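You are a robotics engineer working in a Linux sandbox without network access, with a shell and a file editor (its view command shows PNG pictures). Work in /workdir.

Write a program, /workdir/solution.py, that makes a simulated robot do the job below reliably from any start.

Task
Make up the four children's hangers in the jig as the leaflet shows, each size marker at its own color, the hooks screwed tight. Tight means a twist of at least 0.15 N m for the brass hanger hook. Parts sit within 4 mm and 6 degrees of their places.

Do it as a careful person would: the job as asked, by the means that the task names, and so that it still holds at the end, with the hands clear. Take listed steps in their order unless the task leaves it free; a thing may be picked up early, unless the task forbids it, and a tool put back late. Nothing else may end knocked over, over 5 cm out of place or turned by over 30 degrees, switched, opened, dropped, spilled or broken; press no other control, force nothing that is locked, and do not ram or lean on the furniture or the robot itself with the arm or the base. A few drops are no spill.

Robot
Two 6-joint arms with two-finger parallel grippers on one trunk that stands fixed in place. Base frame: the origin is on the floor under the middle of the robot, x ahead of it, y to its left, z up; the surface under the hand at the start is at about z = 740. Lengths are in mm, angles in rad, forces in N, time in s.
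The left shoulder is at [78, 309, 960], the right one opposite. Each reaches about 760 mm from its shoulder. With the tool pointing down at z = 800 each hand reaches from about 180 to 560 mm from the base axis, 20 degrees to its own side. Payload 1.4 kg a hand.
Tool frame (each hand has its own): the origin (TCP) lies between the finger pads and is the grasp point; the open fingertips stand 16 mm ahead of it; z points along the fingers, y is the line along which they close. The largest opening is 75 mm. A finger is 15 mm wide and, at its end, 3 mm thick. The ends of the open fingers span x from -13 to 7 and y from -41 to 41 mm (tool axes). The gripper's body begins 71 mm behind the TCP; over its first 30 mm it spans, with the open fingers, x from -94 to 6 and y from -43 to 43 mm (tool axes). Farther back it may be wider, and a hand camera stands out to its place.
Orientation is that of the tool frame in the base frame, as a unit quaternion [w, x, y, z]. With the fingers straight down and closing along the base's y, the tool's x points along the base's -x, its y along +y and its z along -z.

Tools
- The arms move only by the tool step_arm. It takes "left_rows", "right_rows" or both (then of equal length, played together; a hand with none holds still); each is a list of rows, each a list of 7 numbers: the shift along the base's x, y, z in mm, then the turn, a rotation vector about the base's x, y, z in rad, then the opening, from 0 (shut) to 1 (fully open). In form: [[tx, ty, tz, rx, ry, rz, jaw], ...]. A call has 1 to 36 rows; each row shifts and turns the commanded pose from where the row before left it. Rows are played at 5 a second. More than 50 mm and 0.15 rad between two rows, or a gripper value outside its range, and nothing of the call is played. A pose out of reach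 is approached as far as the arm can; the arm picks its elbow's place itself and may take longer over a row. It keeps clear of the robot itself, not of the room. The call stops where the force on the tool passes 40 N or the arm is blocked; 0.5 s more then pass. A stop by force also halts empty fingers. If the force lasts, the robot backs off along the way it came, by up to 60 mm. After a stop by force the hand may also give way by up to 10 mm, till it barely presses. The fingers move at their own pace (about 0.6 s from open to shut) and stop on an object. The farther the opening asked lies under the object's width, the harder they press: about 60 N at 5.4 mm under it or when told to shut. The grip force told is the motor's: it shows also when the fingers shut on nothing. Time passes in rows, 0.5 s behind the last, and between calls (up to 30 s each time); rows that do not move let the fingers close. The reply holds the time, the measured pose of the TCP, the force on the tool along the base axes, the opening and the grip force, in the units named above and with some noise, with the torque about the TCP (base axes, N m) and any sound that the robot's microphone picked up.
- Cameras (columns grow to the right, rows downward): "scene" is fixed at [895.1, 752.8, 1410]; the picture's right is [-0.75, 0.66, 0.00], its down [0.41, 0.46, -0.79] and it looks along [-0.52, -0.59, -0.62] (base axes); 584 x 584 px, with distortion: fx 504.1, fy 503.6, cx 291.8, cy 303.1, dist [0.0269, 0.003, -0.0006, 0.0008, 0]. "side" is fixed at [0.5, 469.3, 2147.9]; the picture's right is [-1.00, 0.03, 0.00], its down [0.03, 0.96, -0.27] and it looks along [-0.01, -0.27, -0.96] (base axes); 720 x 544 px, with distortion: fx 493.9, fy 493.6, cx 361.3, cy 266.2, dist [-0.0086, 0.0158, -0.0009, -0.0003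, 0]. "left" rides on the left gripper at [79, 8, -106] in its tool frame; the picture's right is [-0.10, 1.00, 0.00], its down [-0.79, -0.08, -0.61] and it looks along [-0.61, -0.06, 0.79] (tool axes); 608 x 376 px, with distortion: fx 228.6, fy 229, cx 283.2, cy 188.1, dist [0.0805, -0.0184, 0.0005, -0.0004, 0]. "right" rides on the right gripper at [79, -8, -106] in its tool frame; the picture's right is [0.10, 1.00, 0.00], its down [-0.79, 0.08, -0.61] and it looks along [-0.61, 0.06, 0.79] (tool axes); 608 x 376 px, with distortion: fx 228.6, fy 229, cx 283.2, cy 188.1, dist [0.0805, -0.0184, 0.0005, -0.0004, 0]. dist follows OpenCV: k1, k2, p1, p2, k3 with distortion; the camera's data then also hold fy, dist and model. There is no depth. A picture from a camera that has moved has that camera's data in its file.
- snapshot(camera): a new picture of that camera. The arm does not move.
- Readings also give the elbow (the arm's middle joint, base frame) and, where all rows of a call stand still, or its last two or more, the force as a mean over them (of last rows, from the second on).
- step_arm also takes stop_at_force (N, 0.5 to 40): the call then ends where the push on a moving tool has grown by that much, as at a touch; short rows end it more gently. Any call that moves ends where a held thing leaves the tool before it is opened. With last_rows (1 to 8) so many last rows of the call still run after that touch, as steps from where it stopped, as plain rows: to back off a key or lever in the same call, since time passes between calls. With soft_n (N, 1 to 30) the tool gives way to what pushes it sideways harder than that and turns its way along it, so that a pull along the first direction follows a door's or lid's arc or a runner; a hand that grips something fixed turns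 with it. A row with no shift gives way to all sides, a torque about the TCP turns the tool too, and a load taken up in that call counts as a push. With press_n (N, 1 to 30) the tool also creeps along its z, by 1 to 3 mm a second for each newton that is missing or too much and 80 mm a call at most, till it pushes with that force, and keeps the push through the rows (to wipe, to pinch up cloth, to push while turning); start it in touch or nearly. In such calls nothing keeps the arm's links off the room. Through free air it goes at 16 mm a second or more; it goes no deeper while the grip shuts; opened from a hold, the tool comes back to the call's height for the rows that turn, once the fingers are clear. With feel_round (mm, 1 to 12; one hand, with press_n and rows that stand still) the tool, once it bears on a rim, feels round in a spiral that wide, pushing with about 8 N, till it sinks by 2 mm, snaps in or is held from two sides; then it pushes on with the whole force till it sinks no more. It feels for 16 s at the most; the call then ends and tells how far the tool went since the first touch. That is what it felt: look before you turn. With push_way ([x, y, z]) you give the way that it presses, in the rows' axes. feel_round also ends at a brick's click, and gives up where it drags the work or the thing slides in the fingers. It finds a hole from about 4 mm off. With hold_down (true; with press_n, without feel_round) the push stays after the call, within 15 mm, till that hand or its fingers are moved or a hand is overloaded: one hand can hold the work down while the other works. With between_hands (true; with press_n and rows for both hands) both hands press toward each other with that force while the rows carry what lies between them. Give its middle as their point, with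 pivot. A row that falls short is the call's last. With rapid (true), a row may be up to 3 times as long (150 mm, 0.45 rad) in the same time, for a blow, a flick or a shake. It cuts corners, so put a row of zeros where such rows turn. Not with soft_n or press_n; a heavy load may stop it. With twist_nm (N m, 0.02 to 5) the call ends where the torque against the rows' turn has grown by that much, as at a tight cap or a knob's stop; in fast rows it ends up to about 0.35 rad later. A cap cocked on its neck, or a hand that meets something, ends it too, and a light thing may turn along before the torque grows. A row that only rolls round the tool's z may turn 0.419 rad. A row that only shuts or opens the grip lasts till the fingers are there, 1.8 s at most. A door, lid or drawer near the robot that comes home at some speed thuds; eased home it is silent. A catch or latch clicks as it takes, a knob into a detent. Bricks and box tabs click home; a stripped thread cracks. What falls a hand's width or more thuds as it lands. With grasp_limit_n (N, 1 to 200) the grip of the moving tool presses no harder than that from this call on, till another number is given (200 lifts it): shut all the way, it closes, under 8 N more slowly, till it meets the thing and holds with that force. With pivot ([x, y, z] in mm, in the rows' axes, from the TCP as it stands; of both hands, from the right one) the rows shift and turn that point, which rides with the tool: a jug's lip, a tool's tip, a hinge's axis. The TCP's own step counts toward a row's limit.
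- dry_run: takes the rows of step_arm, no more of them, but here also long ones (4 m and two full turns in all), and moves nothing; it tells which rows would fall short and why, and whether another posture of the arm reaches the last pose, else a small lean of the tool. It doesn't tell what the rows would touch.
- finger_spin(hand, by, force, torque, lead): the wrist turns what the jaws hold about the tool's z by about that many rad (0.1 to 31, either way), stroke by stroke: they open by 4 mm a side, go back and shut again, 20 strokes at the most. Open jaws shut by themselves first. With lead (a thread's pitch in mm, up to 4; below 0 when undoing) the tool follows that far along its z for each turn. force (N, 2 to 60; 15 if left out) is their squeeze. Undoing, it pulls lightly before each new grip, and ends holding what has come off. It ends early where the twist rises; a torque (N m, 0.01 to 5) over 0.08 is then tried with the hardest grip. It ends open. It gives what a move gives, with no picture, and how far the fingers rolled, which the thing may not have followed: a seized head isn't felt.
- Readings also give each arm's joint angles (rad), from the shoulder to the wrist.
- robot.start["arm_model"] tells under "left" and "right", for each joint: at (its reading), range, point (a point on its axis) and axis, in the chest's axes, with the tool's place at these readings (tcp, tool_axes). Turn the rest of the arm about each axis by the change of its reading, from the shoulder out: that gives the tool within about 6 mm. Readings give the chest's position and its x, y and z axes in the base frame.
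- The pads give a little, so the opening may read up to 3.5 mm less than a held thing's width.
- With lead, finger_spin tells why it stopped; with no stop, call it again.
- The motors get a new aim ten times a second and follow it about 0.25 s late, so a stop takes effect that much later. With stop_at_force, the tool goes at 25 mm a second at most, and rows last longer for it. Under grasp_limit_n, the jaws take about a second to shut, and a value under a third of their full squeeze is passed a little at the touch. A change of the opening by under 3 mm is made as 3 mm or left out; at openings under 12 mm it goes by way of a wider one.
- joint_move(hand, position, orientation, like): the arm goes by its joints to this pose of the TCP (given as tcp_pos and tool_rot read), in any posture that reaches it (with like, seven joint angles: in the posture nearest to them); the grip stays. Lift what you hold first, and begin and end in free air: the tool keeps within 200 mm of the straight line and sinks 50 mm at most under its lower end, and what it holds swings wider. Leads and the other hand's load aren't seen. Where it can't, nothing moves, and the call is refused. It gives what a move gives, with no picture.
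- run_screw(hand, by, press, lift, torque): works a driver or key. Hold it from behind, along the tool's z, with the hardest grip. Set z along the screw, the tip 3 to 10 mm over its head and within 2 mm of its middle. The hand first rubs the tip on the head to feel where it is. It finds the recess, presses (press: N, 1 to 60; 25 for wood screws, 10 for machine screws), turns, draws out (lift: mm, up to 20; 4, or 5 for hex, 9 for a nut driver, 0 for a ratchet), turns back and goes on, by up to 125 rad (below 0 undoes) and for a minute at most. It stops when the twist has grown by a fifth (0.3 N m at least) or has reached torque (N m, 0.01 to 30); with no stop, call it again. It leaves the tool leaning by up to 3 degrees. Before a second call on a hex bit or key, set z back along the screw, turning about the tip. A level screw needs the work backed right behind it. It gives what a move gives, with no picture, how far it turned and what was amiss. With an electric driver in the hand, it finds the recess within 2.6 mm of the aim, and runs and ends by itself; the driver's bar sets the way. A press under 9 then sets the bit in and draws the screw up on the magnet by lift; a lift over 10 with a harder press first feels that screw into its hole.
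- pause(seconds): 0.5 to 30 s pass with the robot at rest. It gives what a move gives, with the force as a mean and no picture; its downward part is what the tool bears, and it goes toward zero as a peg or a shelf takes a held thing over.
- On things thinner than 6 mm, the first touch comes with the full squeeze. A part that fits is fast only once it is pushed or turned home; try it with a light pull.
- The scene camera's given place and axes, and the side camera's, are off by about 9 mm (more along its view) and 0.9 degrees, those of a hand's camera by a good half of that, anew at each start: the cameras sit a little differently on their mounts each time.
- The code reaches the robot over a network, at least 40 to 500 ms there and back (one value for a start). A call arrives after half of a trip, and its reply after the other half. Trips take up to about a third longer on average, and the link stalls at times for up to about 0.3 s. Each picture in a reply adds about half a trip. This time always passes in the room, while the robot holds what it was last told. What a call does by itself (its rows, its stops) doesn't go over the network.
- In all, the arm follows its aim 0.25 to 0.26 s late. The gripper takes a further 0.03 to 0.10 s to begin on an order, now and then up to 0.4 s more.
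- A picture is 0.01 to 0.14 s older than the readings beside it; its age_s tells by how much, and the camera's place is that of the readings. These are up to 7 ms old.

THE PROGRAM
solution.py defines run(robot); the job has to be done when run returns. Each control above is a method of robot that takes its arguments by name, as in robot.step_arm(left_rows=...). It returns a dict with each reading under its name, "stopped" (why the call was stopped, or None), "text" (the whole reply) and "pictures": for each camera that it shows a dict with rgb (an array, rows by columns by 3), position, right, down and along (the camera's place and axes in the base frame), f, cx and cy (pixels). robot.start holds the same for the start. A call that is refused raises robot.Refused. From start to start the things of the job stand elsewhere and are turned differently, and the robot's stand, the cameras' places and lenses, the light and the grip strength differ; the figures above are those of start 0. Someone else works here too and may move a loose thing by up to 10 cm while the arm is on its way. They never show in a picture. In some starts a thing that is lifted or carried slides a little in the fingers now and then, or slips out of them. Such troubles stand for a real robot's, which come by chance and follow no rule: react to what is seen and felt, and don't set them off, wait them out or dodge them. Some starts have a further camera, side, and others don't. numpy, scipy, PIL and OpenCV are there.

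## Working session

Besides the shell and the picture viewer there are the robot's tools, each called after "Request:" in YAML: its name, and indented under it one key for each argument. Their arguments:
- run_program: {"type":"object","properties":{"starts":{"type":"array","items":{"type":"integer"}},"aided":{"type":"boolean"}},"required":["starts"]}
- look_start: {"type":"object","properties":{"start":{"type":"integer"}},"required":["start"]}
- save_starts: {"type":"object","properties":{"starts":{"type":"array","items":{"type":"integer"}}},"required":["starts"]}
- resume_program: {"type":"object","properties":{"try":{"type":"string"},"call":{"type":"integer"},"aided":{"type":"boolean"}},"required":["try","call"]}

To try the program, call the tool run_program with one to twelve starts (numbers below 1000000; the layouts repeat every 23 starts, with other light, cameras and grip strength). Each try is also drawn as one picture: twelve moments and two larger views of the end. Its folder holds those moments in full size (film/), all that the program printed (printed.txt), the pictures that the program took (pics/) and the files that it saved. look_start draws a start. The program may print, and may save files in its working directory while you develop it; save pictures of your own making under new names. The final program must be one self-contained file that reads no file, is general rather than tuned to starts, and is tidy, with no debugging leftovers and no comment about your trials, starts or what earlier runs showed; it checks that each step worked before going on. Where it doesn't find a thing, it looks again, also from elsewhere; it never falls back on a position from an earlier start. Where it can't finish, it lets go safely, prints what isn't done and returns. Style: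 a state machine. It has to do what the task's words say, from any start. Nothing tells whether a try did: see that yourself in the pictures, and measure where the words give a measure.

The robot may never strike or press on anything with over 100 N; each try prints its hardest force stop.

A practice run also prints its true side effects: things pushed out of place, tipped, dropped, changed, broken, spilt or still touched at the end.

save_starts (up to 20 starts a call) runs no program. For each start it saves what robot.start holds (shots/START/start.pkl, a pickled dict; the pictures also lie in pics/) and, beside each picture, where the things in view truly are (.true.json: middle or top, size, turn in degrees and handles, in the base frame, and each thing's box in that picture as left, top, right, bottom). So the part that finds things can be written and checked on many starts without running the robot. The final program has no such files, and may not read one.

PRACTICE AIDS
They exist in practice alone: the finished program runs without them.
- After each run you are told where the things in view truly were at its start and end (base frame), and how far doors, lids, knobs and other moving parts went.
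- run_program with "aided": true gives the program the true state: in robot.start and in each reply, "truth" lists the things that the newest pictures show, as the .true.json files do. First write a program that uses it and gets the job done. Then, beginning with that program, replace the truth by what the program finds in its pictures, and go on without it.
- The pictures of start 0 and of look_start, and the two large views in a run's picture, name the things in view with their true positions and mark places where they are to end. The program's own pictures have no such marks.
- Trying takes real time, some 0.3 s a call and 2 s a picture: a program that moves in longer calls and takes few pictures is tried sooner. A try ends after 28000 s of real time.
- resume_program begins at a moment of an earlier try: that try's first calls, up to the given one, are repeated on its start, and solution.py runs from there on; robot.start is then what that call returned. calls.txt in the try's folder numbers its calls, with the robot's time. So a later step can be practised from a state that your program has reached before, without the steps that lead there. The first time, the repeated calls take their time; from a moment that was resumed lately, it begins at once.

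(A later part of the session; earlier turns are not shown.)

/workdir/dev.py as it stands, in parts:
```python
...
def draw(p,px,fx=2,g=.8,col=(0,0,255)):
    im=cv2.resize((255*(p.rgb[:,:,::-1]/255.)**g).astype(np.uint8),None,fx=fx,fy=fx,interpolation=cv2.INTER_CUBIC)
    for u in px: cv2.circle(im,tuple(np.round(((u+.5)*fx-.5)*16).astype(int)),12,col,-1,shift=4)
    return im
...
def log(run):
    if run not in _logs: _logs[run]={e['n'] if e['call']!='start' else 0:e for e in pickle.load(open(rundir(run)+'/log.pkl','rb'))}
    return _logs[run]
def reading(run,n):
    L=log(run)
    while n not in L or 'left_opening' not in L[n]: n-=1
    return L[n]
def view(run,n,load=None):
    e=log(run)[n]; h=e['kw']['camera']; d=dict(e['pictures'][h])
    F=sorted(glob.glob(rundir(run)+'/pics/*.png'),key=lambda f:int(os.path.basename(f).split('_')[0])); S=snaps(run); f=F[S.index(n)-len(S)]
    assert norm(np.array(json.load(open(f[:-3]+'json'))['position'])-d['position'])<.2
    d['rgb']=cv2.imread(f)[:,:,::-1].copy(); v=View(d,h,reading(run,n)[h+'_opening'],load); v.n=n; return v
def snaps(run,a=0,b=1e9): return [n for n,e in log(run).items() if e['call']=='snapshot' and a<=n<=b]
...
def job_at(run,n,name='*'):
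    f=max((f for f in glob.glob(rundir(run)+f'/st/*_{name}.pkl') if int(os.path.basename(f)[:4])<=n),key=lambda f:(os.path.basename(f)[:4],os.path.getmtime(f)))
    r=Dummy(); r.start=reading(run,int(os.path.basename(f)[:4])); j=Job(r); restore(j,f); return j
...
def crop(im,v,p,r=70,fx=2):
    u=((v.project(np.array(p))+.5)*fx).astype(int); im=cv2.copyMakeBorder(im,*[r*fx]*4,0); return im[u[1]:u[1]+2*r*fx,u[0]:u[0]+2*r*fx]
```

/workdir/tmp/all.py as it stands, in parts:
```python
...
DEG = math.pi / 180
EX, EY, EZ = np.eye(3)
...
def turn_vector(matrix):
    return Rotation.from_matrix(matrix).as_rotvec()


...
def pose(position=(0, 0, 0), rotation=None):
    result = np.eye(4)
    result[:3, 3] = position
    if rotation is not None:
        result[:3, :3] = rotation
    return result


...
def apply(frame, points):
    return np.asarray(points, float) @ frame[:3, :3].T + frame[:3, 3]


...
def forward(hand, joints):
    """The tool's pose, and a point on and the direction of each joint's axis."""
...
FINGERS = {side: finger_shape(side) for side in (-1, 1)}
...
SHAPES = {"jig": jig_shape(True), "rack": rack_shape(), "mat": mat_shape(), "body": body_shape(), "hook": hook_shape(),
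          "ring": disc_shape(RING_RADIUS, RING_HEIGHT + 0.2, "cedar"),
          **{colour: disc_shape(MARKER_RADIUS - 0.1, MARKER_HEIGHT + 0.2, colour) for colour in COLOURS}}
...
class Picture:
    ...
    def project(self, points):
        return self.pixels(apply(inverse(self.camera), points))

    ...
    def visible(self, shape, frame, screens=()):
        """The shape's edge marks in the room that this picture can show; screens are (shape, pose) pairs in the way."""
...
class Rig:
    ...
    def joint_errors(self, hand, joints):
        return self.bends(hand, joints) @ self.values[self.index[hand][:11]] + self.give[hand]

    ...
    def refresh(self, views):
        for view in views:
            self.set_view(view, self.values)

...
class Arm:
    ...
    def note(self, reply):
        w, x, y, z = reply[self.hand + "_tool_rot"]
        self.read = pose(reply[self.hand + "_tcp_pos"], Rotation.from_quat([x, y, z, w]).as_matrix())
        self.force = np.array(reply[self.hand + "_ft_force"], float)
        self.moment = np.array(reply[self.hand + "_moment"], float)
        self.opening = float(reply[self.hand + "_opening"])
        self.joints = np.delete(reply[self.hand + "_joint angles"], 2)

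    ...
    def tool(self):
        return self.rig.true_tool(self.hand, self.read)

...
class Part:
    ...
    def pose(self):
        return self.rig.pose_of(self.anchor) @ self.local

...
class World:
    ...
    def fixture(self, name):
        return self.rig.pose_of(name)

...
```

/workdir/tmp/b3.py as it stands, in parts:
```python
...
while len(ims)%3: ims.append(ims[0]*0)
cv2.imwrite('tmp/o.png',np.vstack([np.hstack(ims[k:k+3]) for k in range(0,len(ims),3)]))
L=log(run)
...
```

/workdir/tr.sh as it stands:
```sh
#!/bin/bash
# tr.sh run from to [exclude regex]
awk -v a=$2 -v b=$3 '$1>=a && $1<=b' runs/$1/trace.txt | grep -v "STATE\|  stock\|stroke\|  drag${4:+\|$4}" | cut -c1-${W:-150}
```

```bash
cd /workdir && W=190 ./tr.sh 021_start8 72 130; echo ...; W=170 ./tr.sh 021_start8 570 680; echo ...;  W=170 ./tr.sh 021_start8 745 865
```

```text
  72   found ring 0.96 [333.3 -23.9 752.6] 0
  72   found ring 0.96 [ 391.4 -231.7 752.6] 0
  72   found ring 0.95 [ 354.6 -127. 752.6] 0
  72   found ring 0.95 [363.7 -72. 752.6] 0
  72   found pink 0.94 [ 427.4 -104.1 756.1] 0
  72   found yellow 0.85 [413.4 57.4 748.7] 89
  72   found green 0.88 [ 475.8 -246. 749.2] 88
  72   found blue 0.92 [430.8 -62.1 756.1] 0
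  72   found hook 0.84 [625.3 20.3 744.1] 95
  72   found hook 0.77 [518.3 -30.2 748.7] 90
  72   found hook 0.73 [ 520.6 -146. 753.2] 94
  72   found hook 0.68 [477.8 -99.7 752.6] 96
  72 survey (pink yellow green blue) 254.00 ({jig:0.69 rack:0.98} {jig:0.57 rack:0.95} {jig:0.90 rack:0.73 mat:0.79} {jig:0.81 rack:0.86 mat:0.79} {jig:0.81 rack:1.00 mat:0.79} {mat:0.77})
  72 body [513. 407. 795.] 0 0.86 | body [510. 447. 795.] 0 0.95 | body [508. 487. 795.] 0 0.89 | body [504. 527. 795.] 0 0.91 | ring [333. -24. 753.] 0 0.96 | ring [ 391. -232.  753.] 0 0.9
  72 jig at [417.9 212.3 10.1] [52.7] to ([336. 208. 85.1] [1.4]) edge 254.00
  75 SETBACK the jig is not where it was (draw_jig)
  83 jig seen ({jig:0.10 mat:0.96} {jig:0.08 rack:0.88 mat:0.77} {jig:0.04 rack:1.00 mat:0.86}) [-0.1 0.1 0. 0. 0. 0. ]
  83 jig at [502.3 186.5 10.9] [384.2] to ([336. 216. 85.9] [0.4]) edge 254.00
 120 jig seen ({jig:0.75 rack:1.00 mat:0.78} {jig:0.73 rack:1.00 mat:0.88} {jig:0.83 mat:0.86}) [-0.7 -2.6 0. 0. 0. -0.2]
 120 jig at [336.3 214.6 86.3] [0.9] to None edge 254.00
 120 == body 0 1
 124 pick left body [514.3 407.5 795. ] 1 0.00 [ 0. 0. -1.] 28.00
 127   again body 0.88 [ 0.3 -0.4 0. ] {rack:0.95}
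...
 571 pick right green [ 474.7 -244.7 749.3] 89 0.00 [ 0.2 -0.6 -0.8] 32.80
 574   again green 0.91 [-0.2 -0.1 0. ] {mat:0.88}
 579   grasp green [ 0.6 -0.2 0. ] 18.60 [1.1 1.2 3.4]
 581   load green 18.60 ((0.90 [-0.5 0. -0.1 0. 0. 0. ]) (0.93 [ 0.1 -0.1 -1.2 0.1 0.4 0.2])) 2
 581 set down green [355.4 -61.7 766.5] [ 0.3 -0.6 -0.7] 170
 587   load green 18.60 ((0.76 [ 0.1 -0. -0. -0. 0.1 -0. ]) (0.95 [-0.4 0.2 4.8 0. 18.1 0.2])) 2
 588   stopped right stopped in row 3 (right hand): the arm was blocked (forearm on something outside); the commanded pose is now the measured one
 590   stopped right stopped in row 2 (right hand): the arm was blocked (forearm on something outside); the commanded pose is now the measured one
 591   stopped right stopped in row 5 (right hand): the arm was blocked (forearm on something outside); the commanded pose is now the measured one
 593   stopped right stopped in row 3 (right hand): the arm was blocked (forearm on something outside); the commanded pose is now the measured one
 593 SETBACK something is in the way of the fingers (set_down descend)
 594 set down green [351. -3.5 769.8] [-0.3 0.5 -0.8] 180
 598   load green 18.60 ((0.96 [ 0. 0. 0.1 -0. 0.3 -0. ]) (0.97 [-0.5 0.1 0.9 -0. 0.4 -0.1])) 2
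 615 jig seen ({jig:0.16 rack:1.00 mat:0.44} {jig:0.15 rack:0.93 mat:0.11} {jig:0.59}) [-0. -0. 0. 0. 0. -0.]
 615 SETBACK the jig is not to be seen (find_jig_again)
 616 == green 2 2
 621 pick right green [347.2 1.8 754.4] 9 0.00 [ 0. 0.2 -1. ] 36.80
 624   again green 0.53 [0. 1.4 0. ] {jig:0.46 mat:0.58}
 633   grasp green [ 0. 0.4 -0.1] 18.90 [-0.7 -0.7 0.3]
 635   load green 18.90 ((0.48 [-1.4 0. -0.2 0. 0.3 0. ]) (0.71 [-0.4 0.1 -1.9 0.1 9.1 0.2])) 6
 635 set down green [344.8 2.1 765.5] [ 0.1 0.1 -1. ] 0
 637   load green 18.90 ((0.97 [ 0.2 0.1 -0.1 -0. 0.5 0. ]) (1.00 [ 1.2 -0. -1.4 -0.2 1.4 0. ])) 2
 646 == green 2 3
 651 pick left green [347.5 2.7 756.1] 0 0.00 [ 0. 0. -1.] 36.80
 654   again green 0.83 [ 0.1 -1.6 0. ] {jig:0.10 mat:0.89}
 659   grasp green [ 0.5 -0.3 0.2] 20.00 [0.5 0.4 2.2]
 661   load green 19.90 ((0.73 [ 0.4 0.1 -0. 0. 0. 0. ]) (0.76 [ 0.9 0.1 -0.8 0.3 -0.2 -0. ])) 2
 663   load green 19.90 ((0.88 [ 0.1 0. -0.1 0.1 0. -0. ]) (0.90 [ 0.8 0. -1.1 0.9 -0.2 -0. ])) 2
 663 SETBACK the jig is not where it was (thread_disc hold_over)
 664 set down green [347.3 3.6 767.2] [ 0. 0. -1.] 0
 666   load green 19.90 ((0.65 [ 0. -0. -0. 0. -0.2 -0. ]) (0.66 [ 0.3 -0. -0.4 0.3 -0.5 -0. ])) 2
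...
 745   again hook 0.42 [ 1.1 1.6 -0. ] {rack:1.00 mat:0.01}
 750   grasp hook [0.1 0.3 0.4] 12.90 [0.4 0. 2.3]
 752   load hook 12.90 ((0.59 [-1.7 0. -1.4 0.4 -1.7 0.2]) (0.66 [-2. 0.1 -0.8 1. -1.3 0. ])) 2
 752 hand over [437.6 64.5 842.5] [-0.2 0.6 -0.7] [ 0.4 -0.3 -0.8]
 760   load hook 12.90 ((0.75 [-0.3 0.2 0.5 -0.6 0.9 -0.1]) (0.80 [-0.4 0.3 0.8 -1. 1.1 -0.1])) 2
 760   other hand 0.37 [ 1.6 -3.2 3.6]
 762   grasp hook [-0.5 -0.1 0.5] 3.00 [-1.5 -0.5 0.1]
 766   other hand 0.48 [1.7 0. 0.1]
 766   from the side 0.75 [ 0.9 1. -0.8 -1.6 0.1 -0.3]
 769   load hook 3.00 ((0.81 [0.2 0.5 0. 0.2 0.9 0.6]) (0.73 [-0.5 0.5 1.8 0.1 0.1 1.5])) 2
 769   hanger 0 0.29 moved [-0.1 0.3 -0. ] off [ 0.4 1.4 0.7 -0.7 0.3 -0.1]
 769 SETBACK the hanger is not where it was (start_hook hold_over)
 770 set down hook [370.2 -30.8 827.7] [ 0.1 -0.1 -1. ] 0
 772   load hook 3.00 ((0.94 [ 0. -0. 0. 0.2 -0. -0. ]) (0.92 [-0. -0.1 0.2 0.2 -0.1 -0.5])) 2
 780 == hook 0 2
 784 pick left hook [371.5 -32.2 786.5] 1 1.30 [ 0.1 -0.1 -1. ] 26.00
 787   again hook 0.90 [ 0.4 -0. -0. ] {mat:0.78}
 796   grasp hook [ 0.6 -0.1 -0.2] 2.90 [-0.7 0. 0.2]
 798   load hook 2.90 ((0.91 [ 0.3 0. -0.1 -0.1 0.8 0.1]) (0.92 [ 0.8 0.1 -1.3 -0.2 1.2 0.9])) 2
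 800   load hook 2.90 ((0.86 [ 0.1 0.1 -0.1 -0.1 0.3 0.2]) (0.90 [ 0.4 0.2 -1.1 -0.2 0.2 1. ])) 2
 800   hanger 0 0.46 moved [-0.2 -0.2 -0. ] off [ 0.2 1.1 0.6 -0.8 0.2 0. ]
 805   hop [0 0] 4.76 [-0.5 -0.3 -4.8] [ 1.1 -0.2 0.5]
 807   lift test 8.58 0.52 0.49
 813   hop [2. 0.] 4.38 [-3.3 -0.4 -4.4] [ 0.6 -0.4 0.5]
 815   lift test 8.47 0.36 0.24
 821   hop [-2. 0.] 3.78 [ 1.6 1.1 -3.8] [0. 0. 0.5]
 823   lift test 8.88 0.50 0.51
 832 SETBACK the fingers missed the hook's loop (screw_hook)
 835 == hook 0 3
 841   on stud hook 0.09 [-1. -0.3 1.2]
 841   hanger 0 0.23 moved [-3.2 0. 3.6] off [ 0.2 1.1 0.6 -0.8 0.2 0. ]
 841   on stud hook 0.09 [-1. -0.3 1.2]
 841 == hook 0 4
 846 pick right hook [617.5 19.1 744. ] 96 11.10 [ 0.3 0.6 -0.7] 19.00
 849   again hook 0.85 [-0.9 -2. -0.3] {rack:0.55 mat:0.66}
 859   stopped right stopped in row 2 (right hand): the force on the tool passed its limit at 40 N (the readings are from after the stop); the commanded pose is now the m
 859   grasp hook [-0.5 -0.7 -1.7] 0.00 [2.9 1.3 0.2]
 859 SETBACK the fingers missed the hook (pick grasp)
 862 == hook 0 5
```

```bash
cd /workdir && cat > tmp/b4.py <<'E'
from dev import *
run='021_start8'; L=log(run)
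j=job_at(run,590,'fetch'); w=j.world
for n in (587,588,590,591,593):
    r=reading(run,n); j.right.note(r); j.left.note(r); q=j.right.joints
    t,P,A=forward('right',q+w.rig.joint_errors('right',q)); print(n,t[:3,3],P[2:5].tolist().__repr__()[:0],P[2],P[3],P[4],r['right_elbow'],j.left.tool[:3,3],r['right_ft_force'])
print([ (p.kind,p.at) for p in w.parts if p.slot is not None])
print(w.fixture('jig')[:3,3]); print(L[588]['text'][:900])
for n in snaps(run,570,665):
    print(n,[(t['name'],t.get('middle') or t.get('top') or t) for t in L[n].get('truth',[]) if 'jig' in t['name']][:1].__repr__()[:260])
E
python3 -c "exec(open('tmp/b4.py').read())"; ls runs/021_start8 runs/021_start8/film
```

```text
587 [357.7 -61.5 805.7]  [ 188.2  -89.7 1096. ] [299.2  92.3 961.2] [283.1  65.9 894. ] [185.1, -88.9, 1098.0] [230.6 479.2 999.9] [4.3, -3.4, 9.4]
588 [365.5 -52.5 802.4]  [ 189.8  -89.9 1094.8] [303.2  93.5 964. ] [289.1  70.7 895. ] [187.2, -89.0, 1096.0] [231.  479.2 999.8] [1.2, -3.5, 5.6]
590 [369.3 -46.4 792.5]  [ 191.2  -89.2 1092.6] [304.4  92.8 959.5] [291.9  72.8 889.4] [188.0, -88.0, 1094.0] [231.1 479.1 999.7] [1.5, -2.0, 6.4]
591 [370.3 -42.8 788.9]  [ 191.2  -88.2 1091.2] [303.8  93.7 957.7] [292.1  74.7 887.1] [188.0, -86.9, 1093.1] [231.1 479.1 999.8] [0.9, -2.8, 5.9]
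593 [372.8 -39.  785.3]  [ 191.2  -88.1 1090.9] [303.6  93.3 956.4] [292.9  76.  885.2] [188.1, -86.9, 1092.8] [231.1 479.1 999.8] [0.9, -1.3, 6.7]
[('body', array([329.4, 117.1, 803.4])), ('body', array([334.6, 181.9, 803.1])), ('body', array([338.2, 248.4, 802.7])), ('body', array([342.3, 314. , 802.6])), ('ring', array([329.5, 117.3, 821.8])), ('ring', array([342.2, 313.9, 821.4])), ('ring', array([338.3, 248.5, 821.8])), ('ring', array([334.9, 182. , 821.7])), ('pink', array([329.6, 117.5, 834.1])), ('yellow', array([335.1, 182. , 834.3]))]
[335.5 215.1 740. ]
t: 1084.0
left_tcp_pos: [233.5, 473.4, 1000.4]
left_tool_rot: [0.011, -0.051, 0.999, -0.016]
left_ft_force: [0.9, 1.3, -0.4]
left_moment: [-0.03, -0.05, -0.03]
left_opening: 30.8
left_grip_force: 0.1
left_joint angles: [-0.71, 0.038, 0.0, 1.703, 1.403, 1.532, -0.607]
left_elbow: [83.0, 320.0, 1224.2]
right_tcp_pos: [367.1, -45.2, 807.3]
right_tool_rot: [0.149, 0.805, -0.465, 0.337]
right_ft_force: [1.2, -3.5, 5.6]
right_moment: [0.02, -0.06, 0.02]
right_opening: 18.6
right_grip_force: 31.9
right_joint angles: [1.031, 1.028, 0.0, 1.316, 1.148, 2.253, -0.937]
right_elbow: [187.2, -89.0, 1096.0]
right joints allow a turn about the tool's z of: [3.142, -1.047]
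the right forearm leant on something, up to 45 N
chest position: [-0.2, -0.2, 959.9]
chest axes: [[1.0, 0.0, 0.0001], [0.0, 1.0, 0.0001], [-0.0001, -0.0001, 1.0]]
hardest press of base, trunk or arm so far: 45 N
stops so far: 1
stopped
570 [('hanger jig', {'name': 'hanger jig', 'centre': [338.0, 210.0, 771.0], 'size': [280.0, 140.0, 62.0], 'yaw': 87.0, 'tilt': 0, 'foot_top_z': [740.0, 802.0]})]
574 [('hanger jig', {'name': 'hanger jig', 'centre': [338.0, 210.0, 771.0], 'size': [280.0, 140.0, 62.0], 'yaw': 87.0, 'tilt': 0, 'foot_top_z': [740.0, 802.0]})]
581 [('hanger jig', {'name': 'hanger jig', 'centre': [338.0, 210.0, 771.0], 'size': [280.0, 140.0, 62.0], 'yaw': 87.0, 'tilt': 0, 'foot_top_z': [740.0, 802.0]})]
587 [('hanger jig', {'name': 'hanger jig', 'centre': [328.0, 216.0, 771.0], 'size': [280.0, 140.0, 62.0], 'yaw': 83.0, 'tilt': 0, 'foot_top_z': [740.0, 802.0]})]
598 [('hanger jig', {'name': 'hanger jig', 'centre': [328.0, 216.0, 771.0], 'size': [280.0, 140.0, 62.0], 'yaw': 83.0, 'tilt': 0, 'foot_top_z': [740.0, 802.0]})]
608 [('hanger jig', {'name': 'hanger jig', 'centre': [328.0, 216.0, 771.0], 'size': [280.0, 140.0, 62.0], 'yaw': 83.0, 'tilt': 0, 'foot_top_z': [740.0, 802.0]})]
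611 [('hanger jig', {'name': 'hanger jig', 'centre': [328.0, 216.0, 771.0], 'size': [280.0, 140.0, 62.0], 'yaw': 83.0, 'tilt': 0, 'foot_top_z': [740.0, 802.0]})]
613 [('hanger jig', {'name': 'hanger jig', 'centre': [328.0, 216.0, 771.0], 'size': [280.0, 140.0, 62.0], 'yaw': 83.0, 'tilt': 0, 'foot_top_z': [740.0, 802.0]})]
615 [('hanger jig', {'name': 'hanger jig', 'centre': [328.0, 216.0, 771.0], 'size': [280.0, 140.0, 62.0], 'yaw': 83.0, 'tilt': 0, 'foot_top_z': [740.0, 802.0]})]
616 [('hanger jig', {'name': 'hanger jig', 'centre': [328.0, 216.0, 771.0], 'size': [280.0, 140.0, 62.0], 'yaw': 83.0, 'tilt': 0, 'foot_top_z': [740.0, 802.0]})]
618 [('hanger jig', {'name': 'hanger jig', 'centre': [328.0, 216.0, 771.0], 'size': [280.0, 140.0, 62.0], 'yaw': 83.0, 'tilt': 0, 'foot_top_z': [740.0, 802.0]})]
620 [('hanger jig', {'name': 'hanger jig', 'centre': [328.0, 216.0, 771.0], 'size': [280.0, 140.0, 62.0], 'yaw': 83.0, 'tilt': 0, 'foot_top_z': [740.0, 802.0]})]
624 [('hanger jig', {'name': 'hanger jig', 'centre': [328.0, 216.0, 771.0], 'size': [280.0, 140.0, 62.0], 'yaw': 83.0, 'tilt': 0, 'foot_top_z': [740.0, 802.0]})]
635 [('hanger jig', {'name': 'hanger jig', 'centre': [328.0, 216.0, 771.0], 'size': [280.0, 140.0, 62.0], 'yaw': 83.0, 'tilt': 0, 'foot_top_z': [740.0, 802.0]})]
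637 [('hanger jig', {'name': 'hanger jig', 'centre': [328.0, 216.0, 771.0], 'size': [280.0, 140.0, 62.0], 'yaw': 83.0, 'tilt': 0, 'foot_top_z': [740.0, 802.0]})]
649 [('hanger jig', {'name': 'hanger jig', 'centre': [328.0, 216.0, 771.0], 'size': [280.0, 140.0, 62.0], 'yaw': 83.0, 'tilt': 0, 'foot_top_z': [740.0, 802.0]})]
651 [('hanger jig', {'name': 'hanger jig', 'centre': [328.0, 216.0, 771.0], 'size': [280.0, 140.0, 62.0], 'yaw': 83.0, 'tilt': 0, 'foot_top_z': [740.0, 802.0]})]
654 [('hanger jig', {'name': 'hanger jig', 'centre': [328.0, 216.0, 771.0], 'size': [280.0, 140.0, 62.0], 'yaw': 83.0, 'tilt': 0, 'foot_top_z': [740.0, 802.0]})]
661 [('hanger jig', {'name': 'hanger jig', 'centre': [328.0, 216.0, 771.0], 'size': [280.0, 140.0, 62.0], 'yaw': 83.0, 'tilt': 0, 'foot_top_z': [740.0, 802.0]})]
663 [('hanger jig', {'name': 'hanger jig', 'centre': [328.0, 216.0, 771.0], 'size': [280.0, 140.0, 62.0], 'yaw': 83.0, 'tilt': 0, 'foot_top_z': [740.0, 802.0]})]
runs/021_start8:
calls.txt
film
film.png
log.pkl
pics
printed.txt
solution.py
st
trace.txt

runs/021_start8/film:
00_0s.png
01_80s.png
02_170s.png
03_328s.png
04_632s.png
05_875s.png
06_1201s.png
07_1481s.png
08_2031s.png
09_2776s.png
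10_3083s.png
11_3535s.png
```

```bash
cd /workdir && W=150 ./tr.sh 021_start0 1040 1270 | cut -c1-130; cat runs/02[01]_*/trace.txt | grep "lift test" | awk '{print $5,$6}' | awk '{d=$2-$1; if (d>-0.12) printf "%s/%s ",$1,$2}'
```

```text
1040   stopped left stopped in row 9 (left hand): the torque grew by the amount asked; the commanded pose is now the measured one
1052    twist (0.00 -0.01 0.14 0.20 0.23 0.23 0.32) 0.07
1061   on stud hook 0.69 [ 0.2 -0.7 -0.7]
1061   hanger 2 0.74 moved [-0.1 -1.1 0. ] off [-0.1 0.2 0.6 -0.3 0. -0.6]
1061   on stud hook 0.75 [-0.1 0.3 -0.5]
1061 == hook 1 1
1065   found hook 0.46 [ 553.3 -187.4 751.2] 95
1065 pick right hook [ 609.4 -234.6 752. ] 96 2.20 [ 0.2 -0.1 -1. ] 27.00
1068   again hook 0.71 [ 0.4 -0.2 -0. ] {mat:0.78}
1076   grasp hook [ 0.3 -0.2 -0.2] 12.90 [-2.6 -1.1 0.5]
1078   load hook 12.90 ((0.90 [ 0.2 -0.2 0. -0. -0.1 0. ]) (0.98 [ 0.8 0.1 -0.6 -0. -0. 1. ])) 2
1078 hand over [429.5 -61.5 851.2] [ 0.3 0.9 -0.4] [-0.1 -0.7 -0.7]
1082   load hook 12.90 ((0.68 [ 0.1 0.1 0.3 0. -0.7 0.2]) (0.65 [ 1.1 0.1 -1.4 -0.3 -0.3 0.5])) 2
1082   other hand 0.32 [-0.7 1.7 -1.3]
1085   grasp hook [ 0.3 -0.5 -0.7] 3.10 [ 2.1 -0.4 0.3]
1089   other hand 0.42 [-1.5 -3.9 0.2]
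1089   from the side 0.73 [ 0.6 -0.3 -0.3 0.7 -0. 0.4]
1092   load hook 3.10 ((0.58 [ 0.2 -0.2 0. -0.3 0.2 -0.4]) (0.75 [ 1.7 -0.3 -0.2 -0.1 7.1 -1.8])) 2
1092   hanger 1 0.55 moved [-0.5 -0. -0. ] off [-0.9 0.1 0.2 -0.6 -0.5 0.2]
1098   hop [0 0] 0.21 [ 1.7 -0.2 -0.1] [ 0.5 -0.3 12.3]
1100   lift test 8.81 0.73 0.30
1104   hop [2. 0.] 1.14 [-2.4 -0.4 -1.1] [ 0.1 -0.5 10.4]
1106   lift test 8.95 0.67 0.30
1112   hop [-2. 0.] 0.78 [ 2.9 0.1 -0.8] [ 0.2 -1.2 12.2]
1114   lift test 7.83 0.63 0.31
1117   load hook 3.10 ((0.73 [ 0.3 -0.1 -0.1 0. 0.4 0. ]) (0.78 [ 2.8 -0. 1. -0. 3.3 0.2])) 2
1117   hanger 1 0.59 moved [-0.2 -0.3 -0. ] off [-1.1 -0.2 0.2 -0.1 -0.5 0.5]
1123   hop [0 0] 0.25 [-0.2 0.3 -0.2] [-0.7 -0.3 8.4]
1125   lift test 9.54 0.65 0.30
1127   hop [2. 0.] 0.72 [-2.8 -0.6 -0.7] [ 1.2 -0.6 10.4]
1129   lift test 8.69 0.60 0.23
1132   hop [-2. 0.] 0.62 [ 3.5 0.4 -0.6] [ 1.9 -0.4 11.1]
1134   lift test 9.33 0.73 0.30
1138   hop [1. 1.7] 0.73 [-0.9 -2.4 -0.7] [ 1.8 -0.5 9.6]
1140   lift test 9.17 0.69 0.34
1146   hop [-1. -1.7] 0.67 [-0.8 3.2 -0.7] [ 0.8 -0.2 11.8]
1148   lift test 8.16 0.68 0.37
1153   hop [-1. 1.7] 0.13 [ 3.7 -1.2 -0. ] [ 1.1 -1.4 12.2]
1155   lift test 8.60 0.76 0.35
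1161   hop [ 1. -1.7] 0.83 [-2.8 2. -0.8] [ 0.6 -0.6 11.5]
1163   lift test 8.25 0.73 0.32
1166   load hook 3.10 ((0.75 [ 1.6 1.1 -0.1 -0.9 1. 0.6]) (0.87 [ 2.4 1.5 -0.2 -1.4 4. 2.8])) 2
1166   hanger 1 0.76 moved [ 0.4 -0. 0.1] off [-0.7 -0.2 0.3 -0.3 -0.4 0.3]
1169   hop [3.7 0. ] 1.39 [-3.9 -2. -1.3] [0.6 0.3 9.2]
1171   lift test 8.67 0.74 0.31
1173   hop [-3.7 0. ] 0.25 [ 4.9 1.4 -0.2] [ 0.8 -1.1 11.8]
1175   lift test 8.94 0.75 0.26
1180   hop [3.2 1.8] 1.34 [-4.1 -2.8 -1.3] [-0.6 0. 11.9]
1182   lift test 7.76 0.70 0.34
1188   hop [-3.2 -1.9] 0.57 [ 2.3 4. -0.5] [ 0.6 -0.5 11.7]
1190   lift test 9.21 0.71 0.28
1196   hop [-3.2 1.8] 0.30 [ 5.6 -0.8 -0.3] [ 0.8 -1.3 9.9]
1198   lift test 8.92 0.70 0.30
1200   hop [ 3.2 -1.9] 0.72 [-4.9 0.9 -0.7] [ 1.6 -0.3 9.9]
1202   lift test 8.47 0.72 0.32
1204   hop [0. 3.7] 0.46 [ 2.8 -4. -0.4] [ 1.3 -0.3 10.8]
1206   lift test 8.55 0.66 0.32
1210   hop [-0. -3.7] 0.86 [-1.4 4.7 -0.8] [-0.5 -0.6 11.8]
1212   lift test 8.63 0.67 0.27
1213 SETBACK the hook's thread does not take (start_hook)
1214 set down hook [346.9 -27.1 818.9] [ 0.2 -0.2 -1. ] 0
1216   load hook 3.10 ((0.87 [-0.4 0.2 0.2 -0.1 -0.5 0.2]) (0.96 [-2.1 0.4 4.1 -0.3 -2.9 1.5])) 2
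1228 == hook 1 2
1232 pick left hook [354.3 -31.9 778. ] 0 1.30 [ 0.1 -0.1 -1. ] 26.00
1235   again hook 0.87 [ 0.4 0. -0. ] {jig:0.56 mat:0.84}
1243   grasp hook [ 0.1 -0.4 0.1] 3.10 [ 0.2 -0.8 0. ]
1245   load hook 3.10 ((0.92 [ 0.1 -0.8 -0.1 0.5 0.5 -0.1]) (0.90 [ 0.3 -0.9 0.4 0.7 5.2 0.2])) 2
1247   load hook 3.10 ((0.69 [-0.1 0.3 -0. -0.2 0.2 0.1]) (0.72 [ 1.1 0.3 -0.4 -0.2 5.4 0.1])) 2
1247   hanger 1 0.70 moved [0.3 0.3 0.1] off [-0.4 0.1 0.3 -0.5 -0.3 0.4]
1251   hop [0 0] 2.15 [-1.3 -1.4 -2.2] [2.1 0.3 7. ]
1253   lift test 8.28 0.53 0.61
0.45/0.62 0.39/0.76 0.15/0.77 0.27/0.64 0.16/0.73 0.26/0.88 0.65/0.77 0.13/0.87 0.13/0.79 0.49/0.70 0.55/0.68 0.53/0.61 0.42/0.72 0.52/0.69 0.57/0.93 0.74/0.63 0.34/0.72 0.44/0.61 0.31/0.69 0.44/0.77 0.59/0.83 0.52/0.49 0.50/0.51 0.52/0.51 0.45/0.43 0.47/0.44 0.43/0.37 0.53/0.52 0.45/0.36 0.40/0.38 0.50/0.42 0.53/0.49 0.29/0.25 0.43/0.36 0.38/0.35 0.44/0.40 0.54/0.52 0.37/0.35 0.53/0.51 0.43/0.46 0.37/0.47 0.67/0.86 0.56/0.93 0.77/0.70 0.72/0.67 0.49/0.88 0.51/0.84 0.55/0.56 0.66/0.62 0.67/0.61 0.43/0.68 0.59/0.75 
```

```bash
cd /workdir && W=150 ./tr.sh 021_start8 1038 1130 | cut -c1-130; echo; W=150 ./tr.sh 021_start8 1318 1360; echo;  ./tr.sh 021_start7 236 275; ./tr.sh 021_start7 735 790
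```

```text
1038 SETBACK the hook's thread does not take (start_hook)
1039 set down hook [370.6 -19.7 824.9] [ 0.1 -0.1 -1. ] 0
1041   load hook 3.00 ((0.94 [ 0.2 0.2 0. -0.1 -0. 0.1]) (0.94 [-0. 0.2 0.7 -0.1 -0.1 0.2])) 2
1052 == hook 0 7
1056   found hook 0.80 [476.4 -98.5 752.8] 96
1056   found hook 0.74 [367.6 22.1 749.4] 91
1056 pick left hook [370. -20.7 787. ] 1 1.30 [ 0.1 -0.1 -1. ] 26.00
1059   again hook 0.84 [ 0.3 -0.4 -0. ] {mat:0.81}
1066   grasp hook [ 0.5 0.1 -1.2] 2.90 [ 1.9 -2. 0.1]
1068   load hook 2.90 ((0.95 [-0.3 -1.2 -0.1 0.9 -0.2 -0.4]) (0.96 [ 0.3 -1.2 -1.9 1.1 -0.7 -0.8])) 2
1070   load hook 2.90 ((0.92 [-0. 0.1 -0. -0.1 0.2 0.1]) (0.92 [ 0.2 0.1 -0.6 -0.2 0.2 0.4])) 2
1070   hanger 0 0.49 moved [ 0.3 -0. 0. ] off [ 0.7 0.7 0.7 -0.4 0.2 0.5]
1076   hop [0 0] 4.82 [-0.5 0.1 -4.8] [-0.1 0.1 0.7]
1078   lift test 7.57 0.43 0.46
1088 SETBACK the fingers missed the hook's loop (screw_hook)
1091 == hook 0 8
1097   on stud hook 0.10 [0.3 0. 4. ]
1097   hanger 0 0.56 moved [-2.6 -0.3 0.1] off [-1.9 0. 0.8 -0.2 -0.5 -0.4]
1097   on stud hook 0.11 [ 0.2 -0.8 4.4]
1097 == hook 0 9
1102   found hook 0.82 [371.5 25.5 749.7] 91
1102   found hook 0.73 [471.1 94.3 767.9] 54
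1102 == hook 0 10
1106 pick right hook [370.8 24.6 750.6] 91 1.00 [-0. 0. -1.] 22.00
1109   again hook 0.68 [0. 1.9 0. ] {jig:0.75 mat:0.25}
1117   grasp hook [-1.1 -0.7 0.2] 12.90 [1.1 1.2 3. ]
1119   load hook 12.90 ((0.45 [ 0.4 -0.1 -0. -0. 0.2 -0. ]) (0.55 [-0.9 0.1 -1.6 -0.1 6.6 0.2])) 6
1119 hand over [384.8 41.6 838.5] [ 0.4 0.6 -0.7] [-0.1 -0.7 -0.7]
1123   load hook 12.90 ((0.87 [-0.2 -0.1 0.3 0. -0.7 -0.2]) (0.91 [ 0.5 -0.4 -0.1 0.2 -3.6 -0.4])) 2
1123   other hand None [0. 0. 0.]
1126   grasp hook [-0.1 0.1 -0.8] 3.00 [2.6 0.5 0.1]
1130   other hand 0.55 [2.2 1.8 1.7]
1130   from the side 0.89 [ 1.9 2.3 -0.4 -3.6 1. 0.4]

1318   found hook 0.85 [483.4 119. 744.9] 94
1318 == hook 1 2
1322 pick right hook [483.8 119. 745.8] 94 1.90 [ 0.2 -0. -1. ] 27.00
1326   again hook 0.08 [-0.1 0.1 0. ] {jig:0.81 mat:0.11}
1326 SETBACK the hook is not where it was (pick look_again)
1327 == hook 1 3
1332 pick right hook [483.3 119.4 746.3] 92 3.20 [ 0.1 0.2 -1. ] 27.00
1335   again hook 0.14 [0.5 0. 0. ] {jig:0.87 mat:0.03}
1335 SETBACK the hook is not where it was (pick look_again)
1336 == hook 1 4
1340 pick right hook [476.4 -98.7 752.3] 96 0.00 [-0.1 -0. -1. ] 27.00
1342   again hook 0.65 [ 0.4 -0. 0.1] {jig:0.09 rack:0.48 mat:0.78}
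1350   grasp hook [-1.3 0.7 -1.8] 12.90 [-3.4 -0.5 0. ]
1352   load hook 12.90 ((0.88 [ 0.8 0.1 0.1 -0. -0.2 0.1]) (0.88 [ 2.7 -0.2 -2.7 0. 0.6 -0.1])) 2
1352 hand over [413.3 46.4 861.3] [ 0.1 0.7 -0.7] [ 0. -0.7 -0.7]
1357   load hook 12.90 ((0.71 [-0. 0.1 0. -0. -0.2 0.2]) (0.82 [ 2.1 -0.2 -2.9 0. -0.8 -0.1])) 2
1357   other hand None [0. 0. 0.]
1360   grasp hook [-0. 0.2 0.2] 2.90 [-1.9 0.2 -1.1]

 240   hanger 0 0.86 moved [-1.2 -0.4 -1.6] off [-0.8 -1.1 0.5 0.8 -0.4 0.5]
 240 == ring 0 1
 244 pick left ring [427.3 58.1 752.6] 0 0.00 [ 0. 0. -1.] 52.00
 247   again ring 0.96 [-0.3 0.4 -0.1] {jig:0.83 mat:0.65}
 254   grasp ring [ 0.4 -0.2 -0.6] 0.00 [-0.4 -1.2 0.3]
 254 SETBACK the fingers missed the ring (pick grasp)
 258 == ring 0 2
 262   found ring 0.94 [454.8 45.8 752.6] 0
 262 == ring 0 3
 267 pick right ring [377.6 -37.4 748.6] 15 0.00 [ 0.3 -0. -1. ] 52.00
 270   again ring 0.98 [-0.4 0.1 -0. ] {jig:0.74 mat:0.70}
 275   grasp ring [-0.5 0.4 -0.4] 34.70 [0. 0.1 0.1]
 743   grasp hook [1.2 0.8 0.4] 12.40 [3.4 0. 2.4]
 745   load hook 12.40 ((0.92 [-0.1 -0. -0.6 -0.1 0.9 0.1]) (0.95 [ 1.5 -0.1 -3.6 -0.3 1.9 0. ])) 2
 745 hand over [444.8 25.2 840.9] [ 0.1 0.8 -0.6] [ 0.6 -0.6 -0.6]
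 753   load hook 12.40 ((0.77 [ 0. -0. -0.1 0. 0.1 -0. ]) (0.93 [ 1.9 -0.2 -3.7 0.3 1.3 -0.1])) 2
 753   other hand None [0. 0. 0.]
 757   grasp hook [ 0.5 -0.1 -0.2] 2.80 [0.7 0.4 0.3]
 761   other hand 0.37 [ 0.5 1.2 -0. ]
 761   from the side 0.78 [-2.1 0.8 -2. -1.2 -1.4 -0.1]
 764   load hook 2.80 ((0.46 [-0.8 0.4 -0. 0.2 0.1 0.5]) (0.45 [ 3.3 0.4 -2. -0. 6.6 1. ])) 6
 764   hanger 1 0.66 moved [-0.2 0.3 -0. ] off [ 1. -0.7 0.2 0.3 0.2 0. ]
 764 SETBACK a pose is out of reach (start_hook hop_to line as_read)
 765 set down hook [447. 16.9 826. ] [-0.2 -0.3 -0.9] 0
 767   load hook 2.80 ((0.58 [-1.4 0.6 -0.4 -0.6 -1.4 -0.3]) (0.37 [-1.9 0.6 -1.3 -0.5 4.3 -1. ])) 2
 778 == hook 1 2
 782   found hook 0.71 [465.4 12.4 752.5] 95
 782 == hook 1 3
 787 pick right hook [465.2 12.6 752.6] 95 0.70 [ 0.1 0.1 -1. ] 27.00
 790   again hook 0.82 [ 0. -0.2 -0. ] {jig:0.80 rack:0.97 mat:0.88}
```

```bash
cd /workdir && cat > tmp/b5.py <<'E'
from dev import *
ims=[]
for run,ns in (('021_start7',(764,767)),('021_start0',(1092,1117,1166,1247)),('021_start8',(800,807))):
    for n in ns:
        v=view(run,n); im=(255*(v.rgb[40:300,160:400,::-1]/255.)**.7).astype(np.uint8); im=cv2.resize(im,None,fx=1.9,fy=1.9,interpolation=cv2.INTER_CUBIC); cv2.putText(im,str(n),(4,20),0,.7,(0,255,255),2); ims.append(im)
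        e=log(run)[n]; r=reading(run,n)
        print(run,n,[(t['centre'],t['yaw'],t['tilt']) for t in e.get('truth',[]) if 'hook' in t['name'] and t['centre'][2]>860],r['left_tcp_pos'])
cv2.imwrite('tmp/o.png',np.vstack([np.hstack(ims[k:k+4]) for k in range(0,len(ims),4)]))
E
python3 -c "exec(open('tmp/b5.py').read())"
```

```text
021_start7 764 [([474.0, 363.0, 883.0], 165.0, 0)] [456.8, 297.2, 942.8]
021_start7 767 [([474.0, 363.0, 883.0], 165.0, 0)] [448.1, 21.5, 866.7]
021_start0 1092 [([404.0, 87.0, 883.0], 0.0, 0), ([405.0, 153.0, 883.0], -1.0, 0)] [406.1, 221.3, 941.2]
021_start0 1117 [([404.0, 87.0, 883.0], 1.0, 0), ([405.0, 153.0, 883.0], -1.0, 0)] [396.4, 219.8, 939.7]
021_start0 1166 [([404.0, 87.0, 883.0], 1.0, 0), ([405.0, 153.0, 883.0], -1.0, 0)] [396.8, 217.9, 940.1]
021_start0 1247 [([404.0, 87.0, 883.0], 1.0, 0), ([405.0, 153.0, 883.0], -1.0, 0)] [403.3, 220.4, 942.3]
021_start8 800 [([317.0, 121.0, 904.0], -166.0, 1)] [316.8, 120.5, 944.9]
021_start8 807 [([316.0, 119.0, 893.0], -164.0, 1)] [316.5, 118.5, 934.4]
```

View /workdir/tmp/o.png

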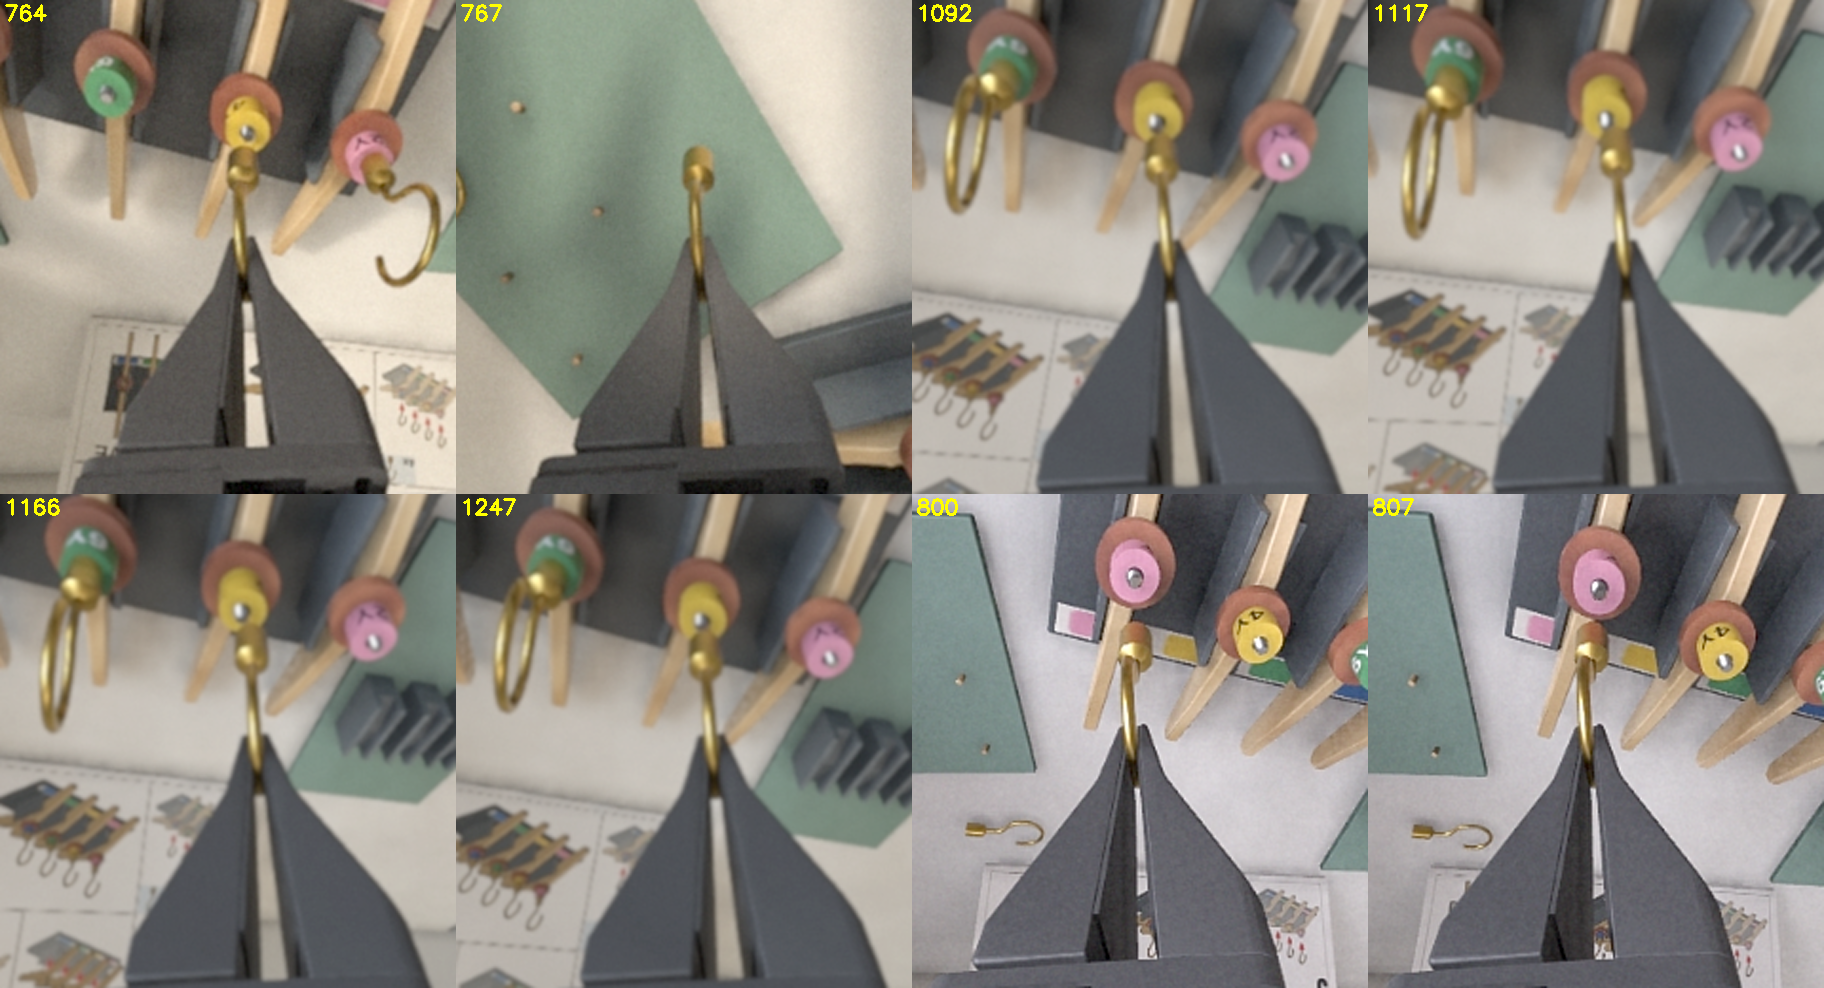

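```bash
cd /workdir && cat > tmp/b6.py <<'E'
from dev import *
ims=[]
for run,n0,ns in (('021_start7',763,(761,764,767)),('021_start0',1091,(1089,1092))):
    j=job_at(run,n0,'mount'); w=j.world; hold=j.left.hold; print(hold[:3,3],turn_vector(hold[:3,:3]@np.diag([-1,1,-1]))/DEG)
    for n in ns:
        v=view(run,n); w.rig.refresh([v]); j.left.note(reading(run,n))
        T=v.tool if v.hand=='left' else j.left.tool
        sol=[(SHAPES['hook'],T@hold)]; fing=[(FINGERS[k],T@pose(EY*k*1.5)) for k in(-1,1)]
        im=draw(v,v.project(v.visible(*sol[0],fing).at),4,.7); ims.append(crop(im,v,apply(T@hold,EZ*40),70,4))
ims.append(ims[0]*0)
cv2.imwrite('tmp/o.png',np.vstack([np.hstack(ims[k:k+3]) for k in range(0,len(ims),3)]))
E
python3 -c "exec(open('tmp/b6.py').read())"
```

```text
[ 8.6  0.8 76.5] [-1.2  6.6 -0.2]
[11.2 -0.3 77.8] [0.6 8.  0.5]
```

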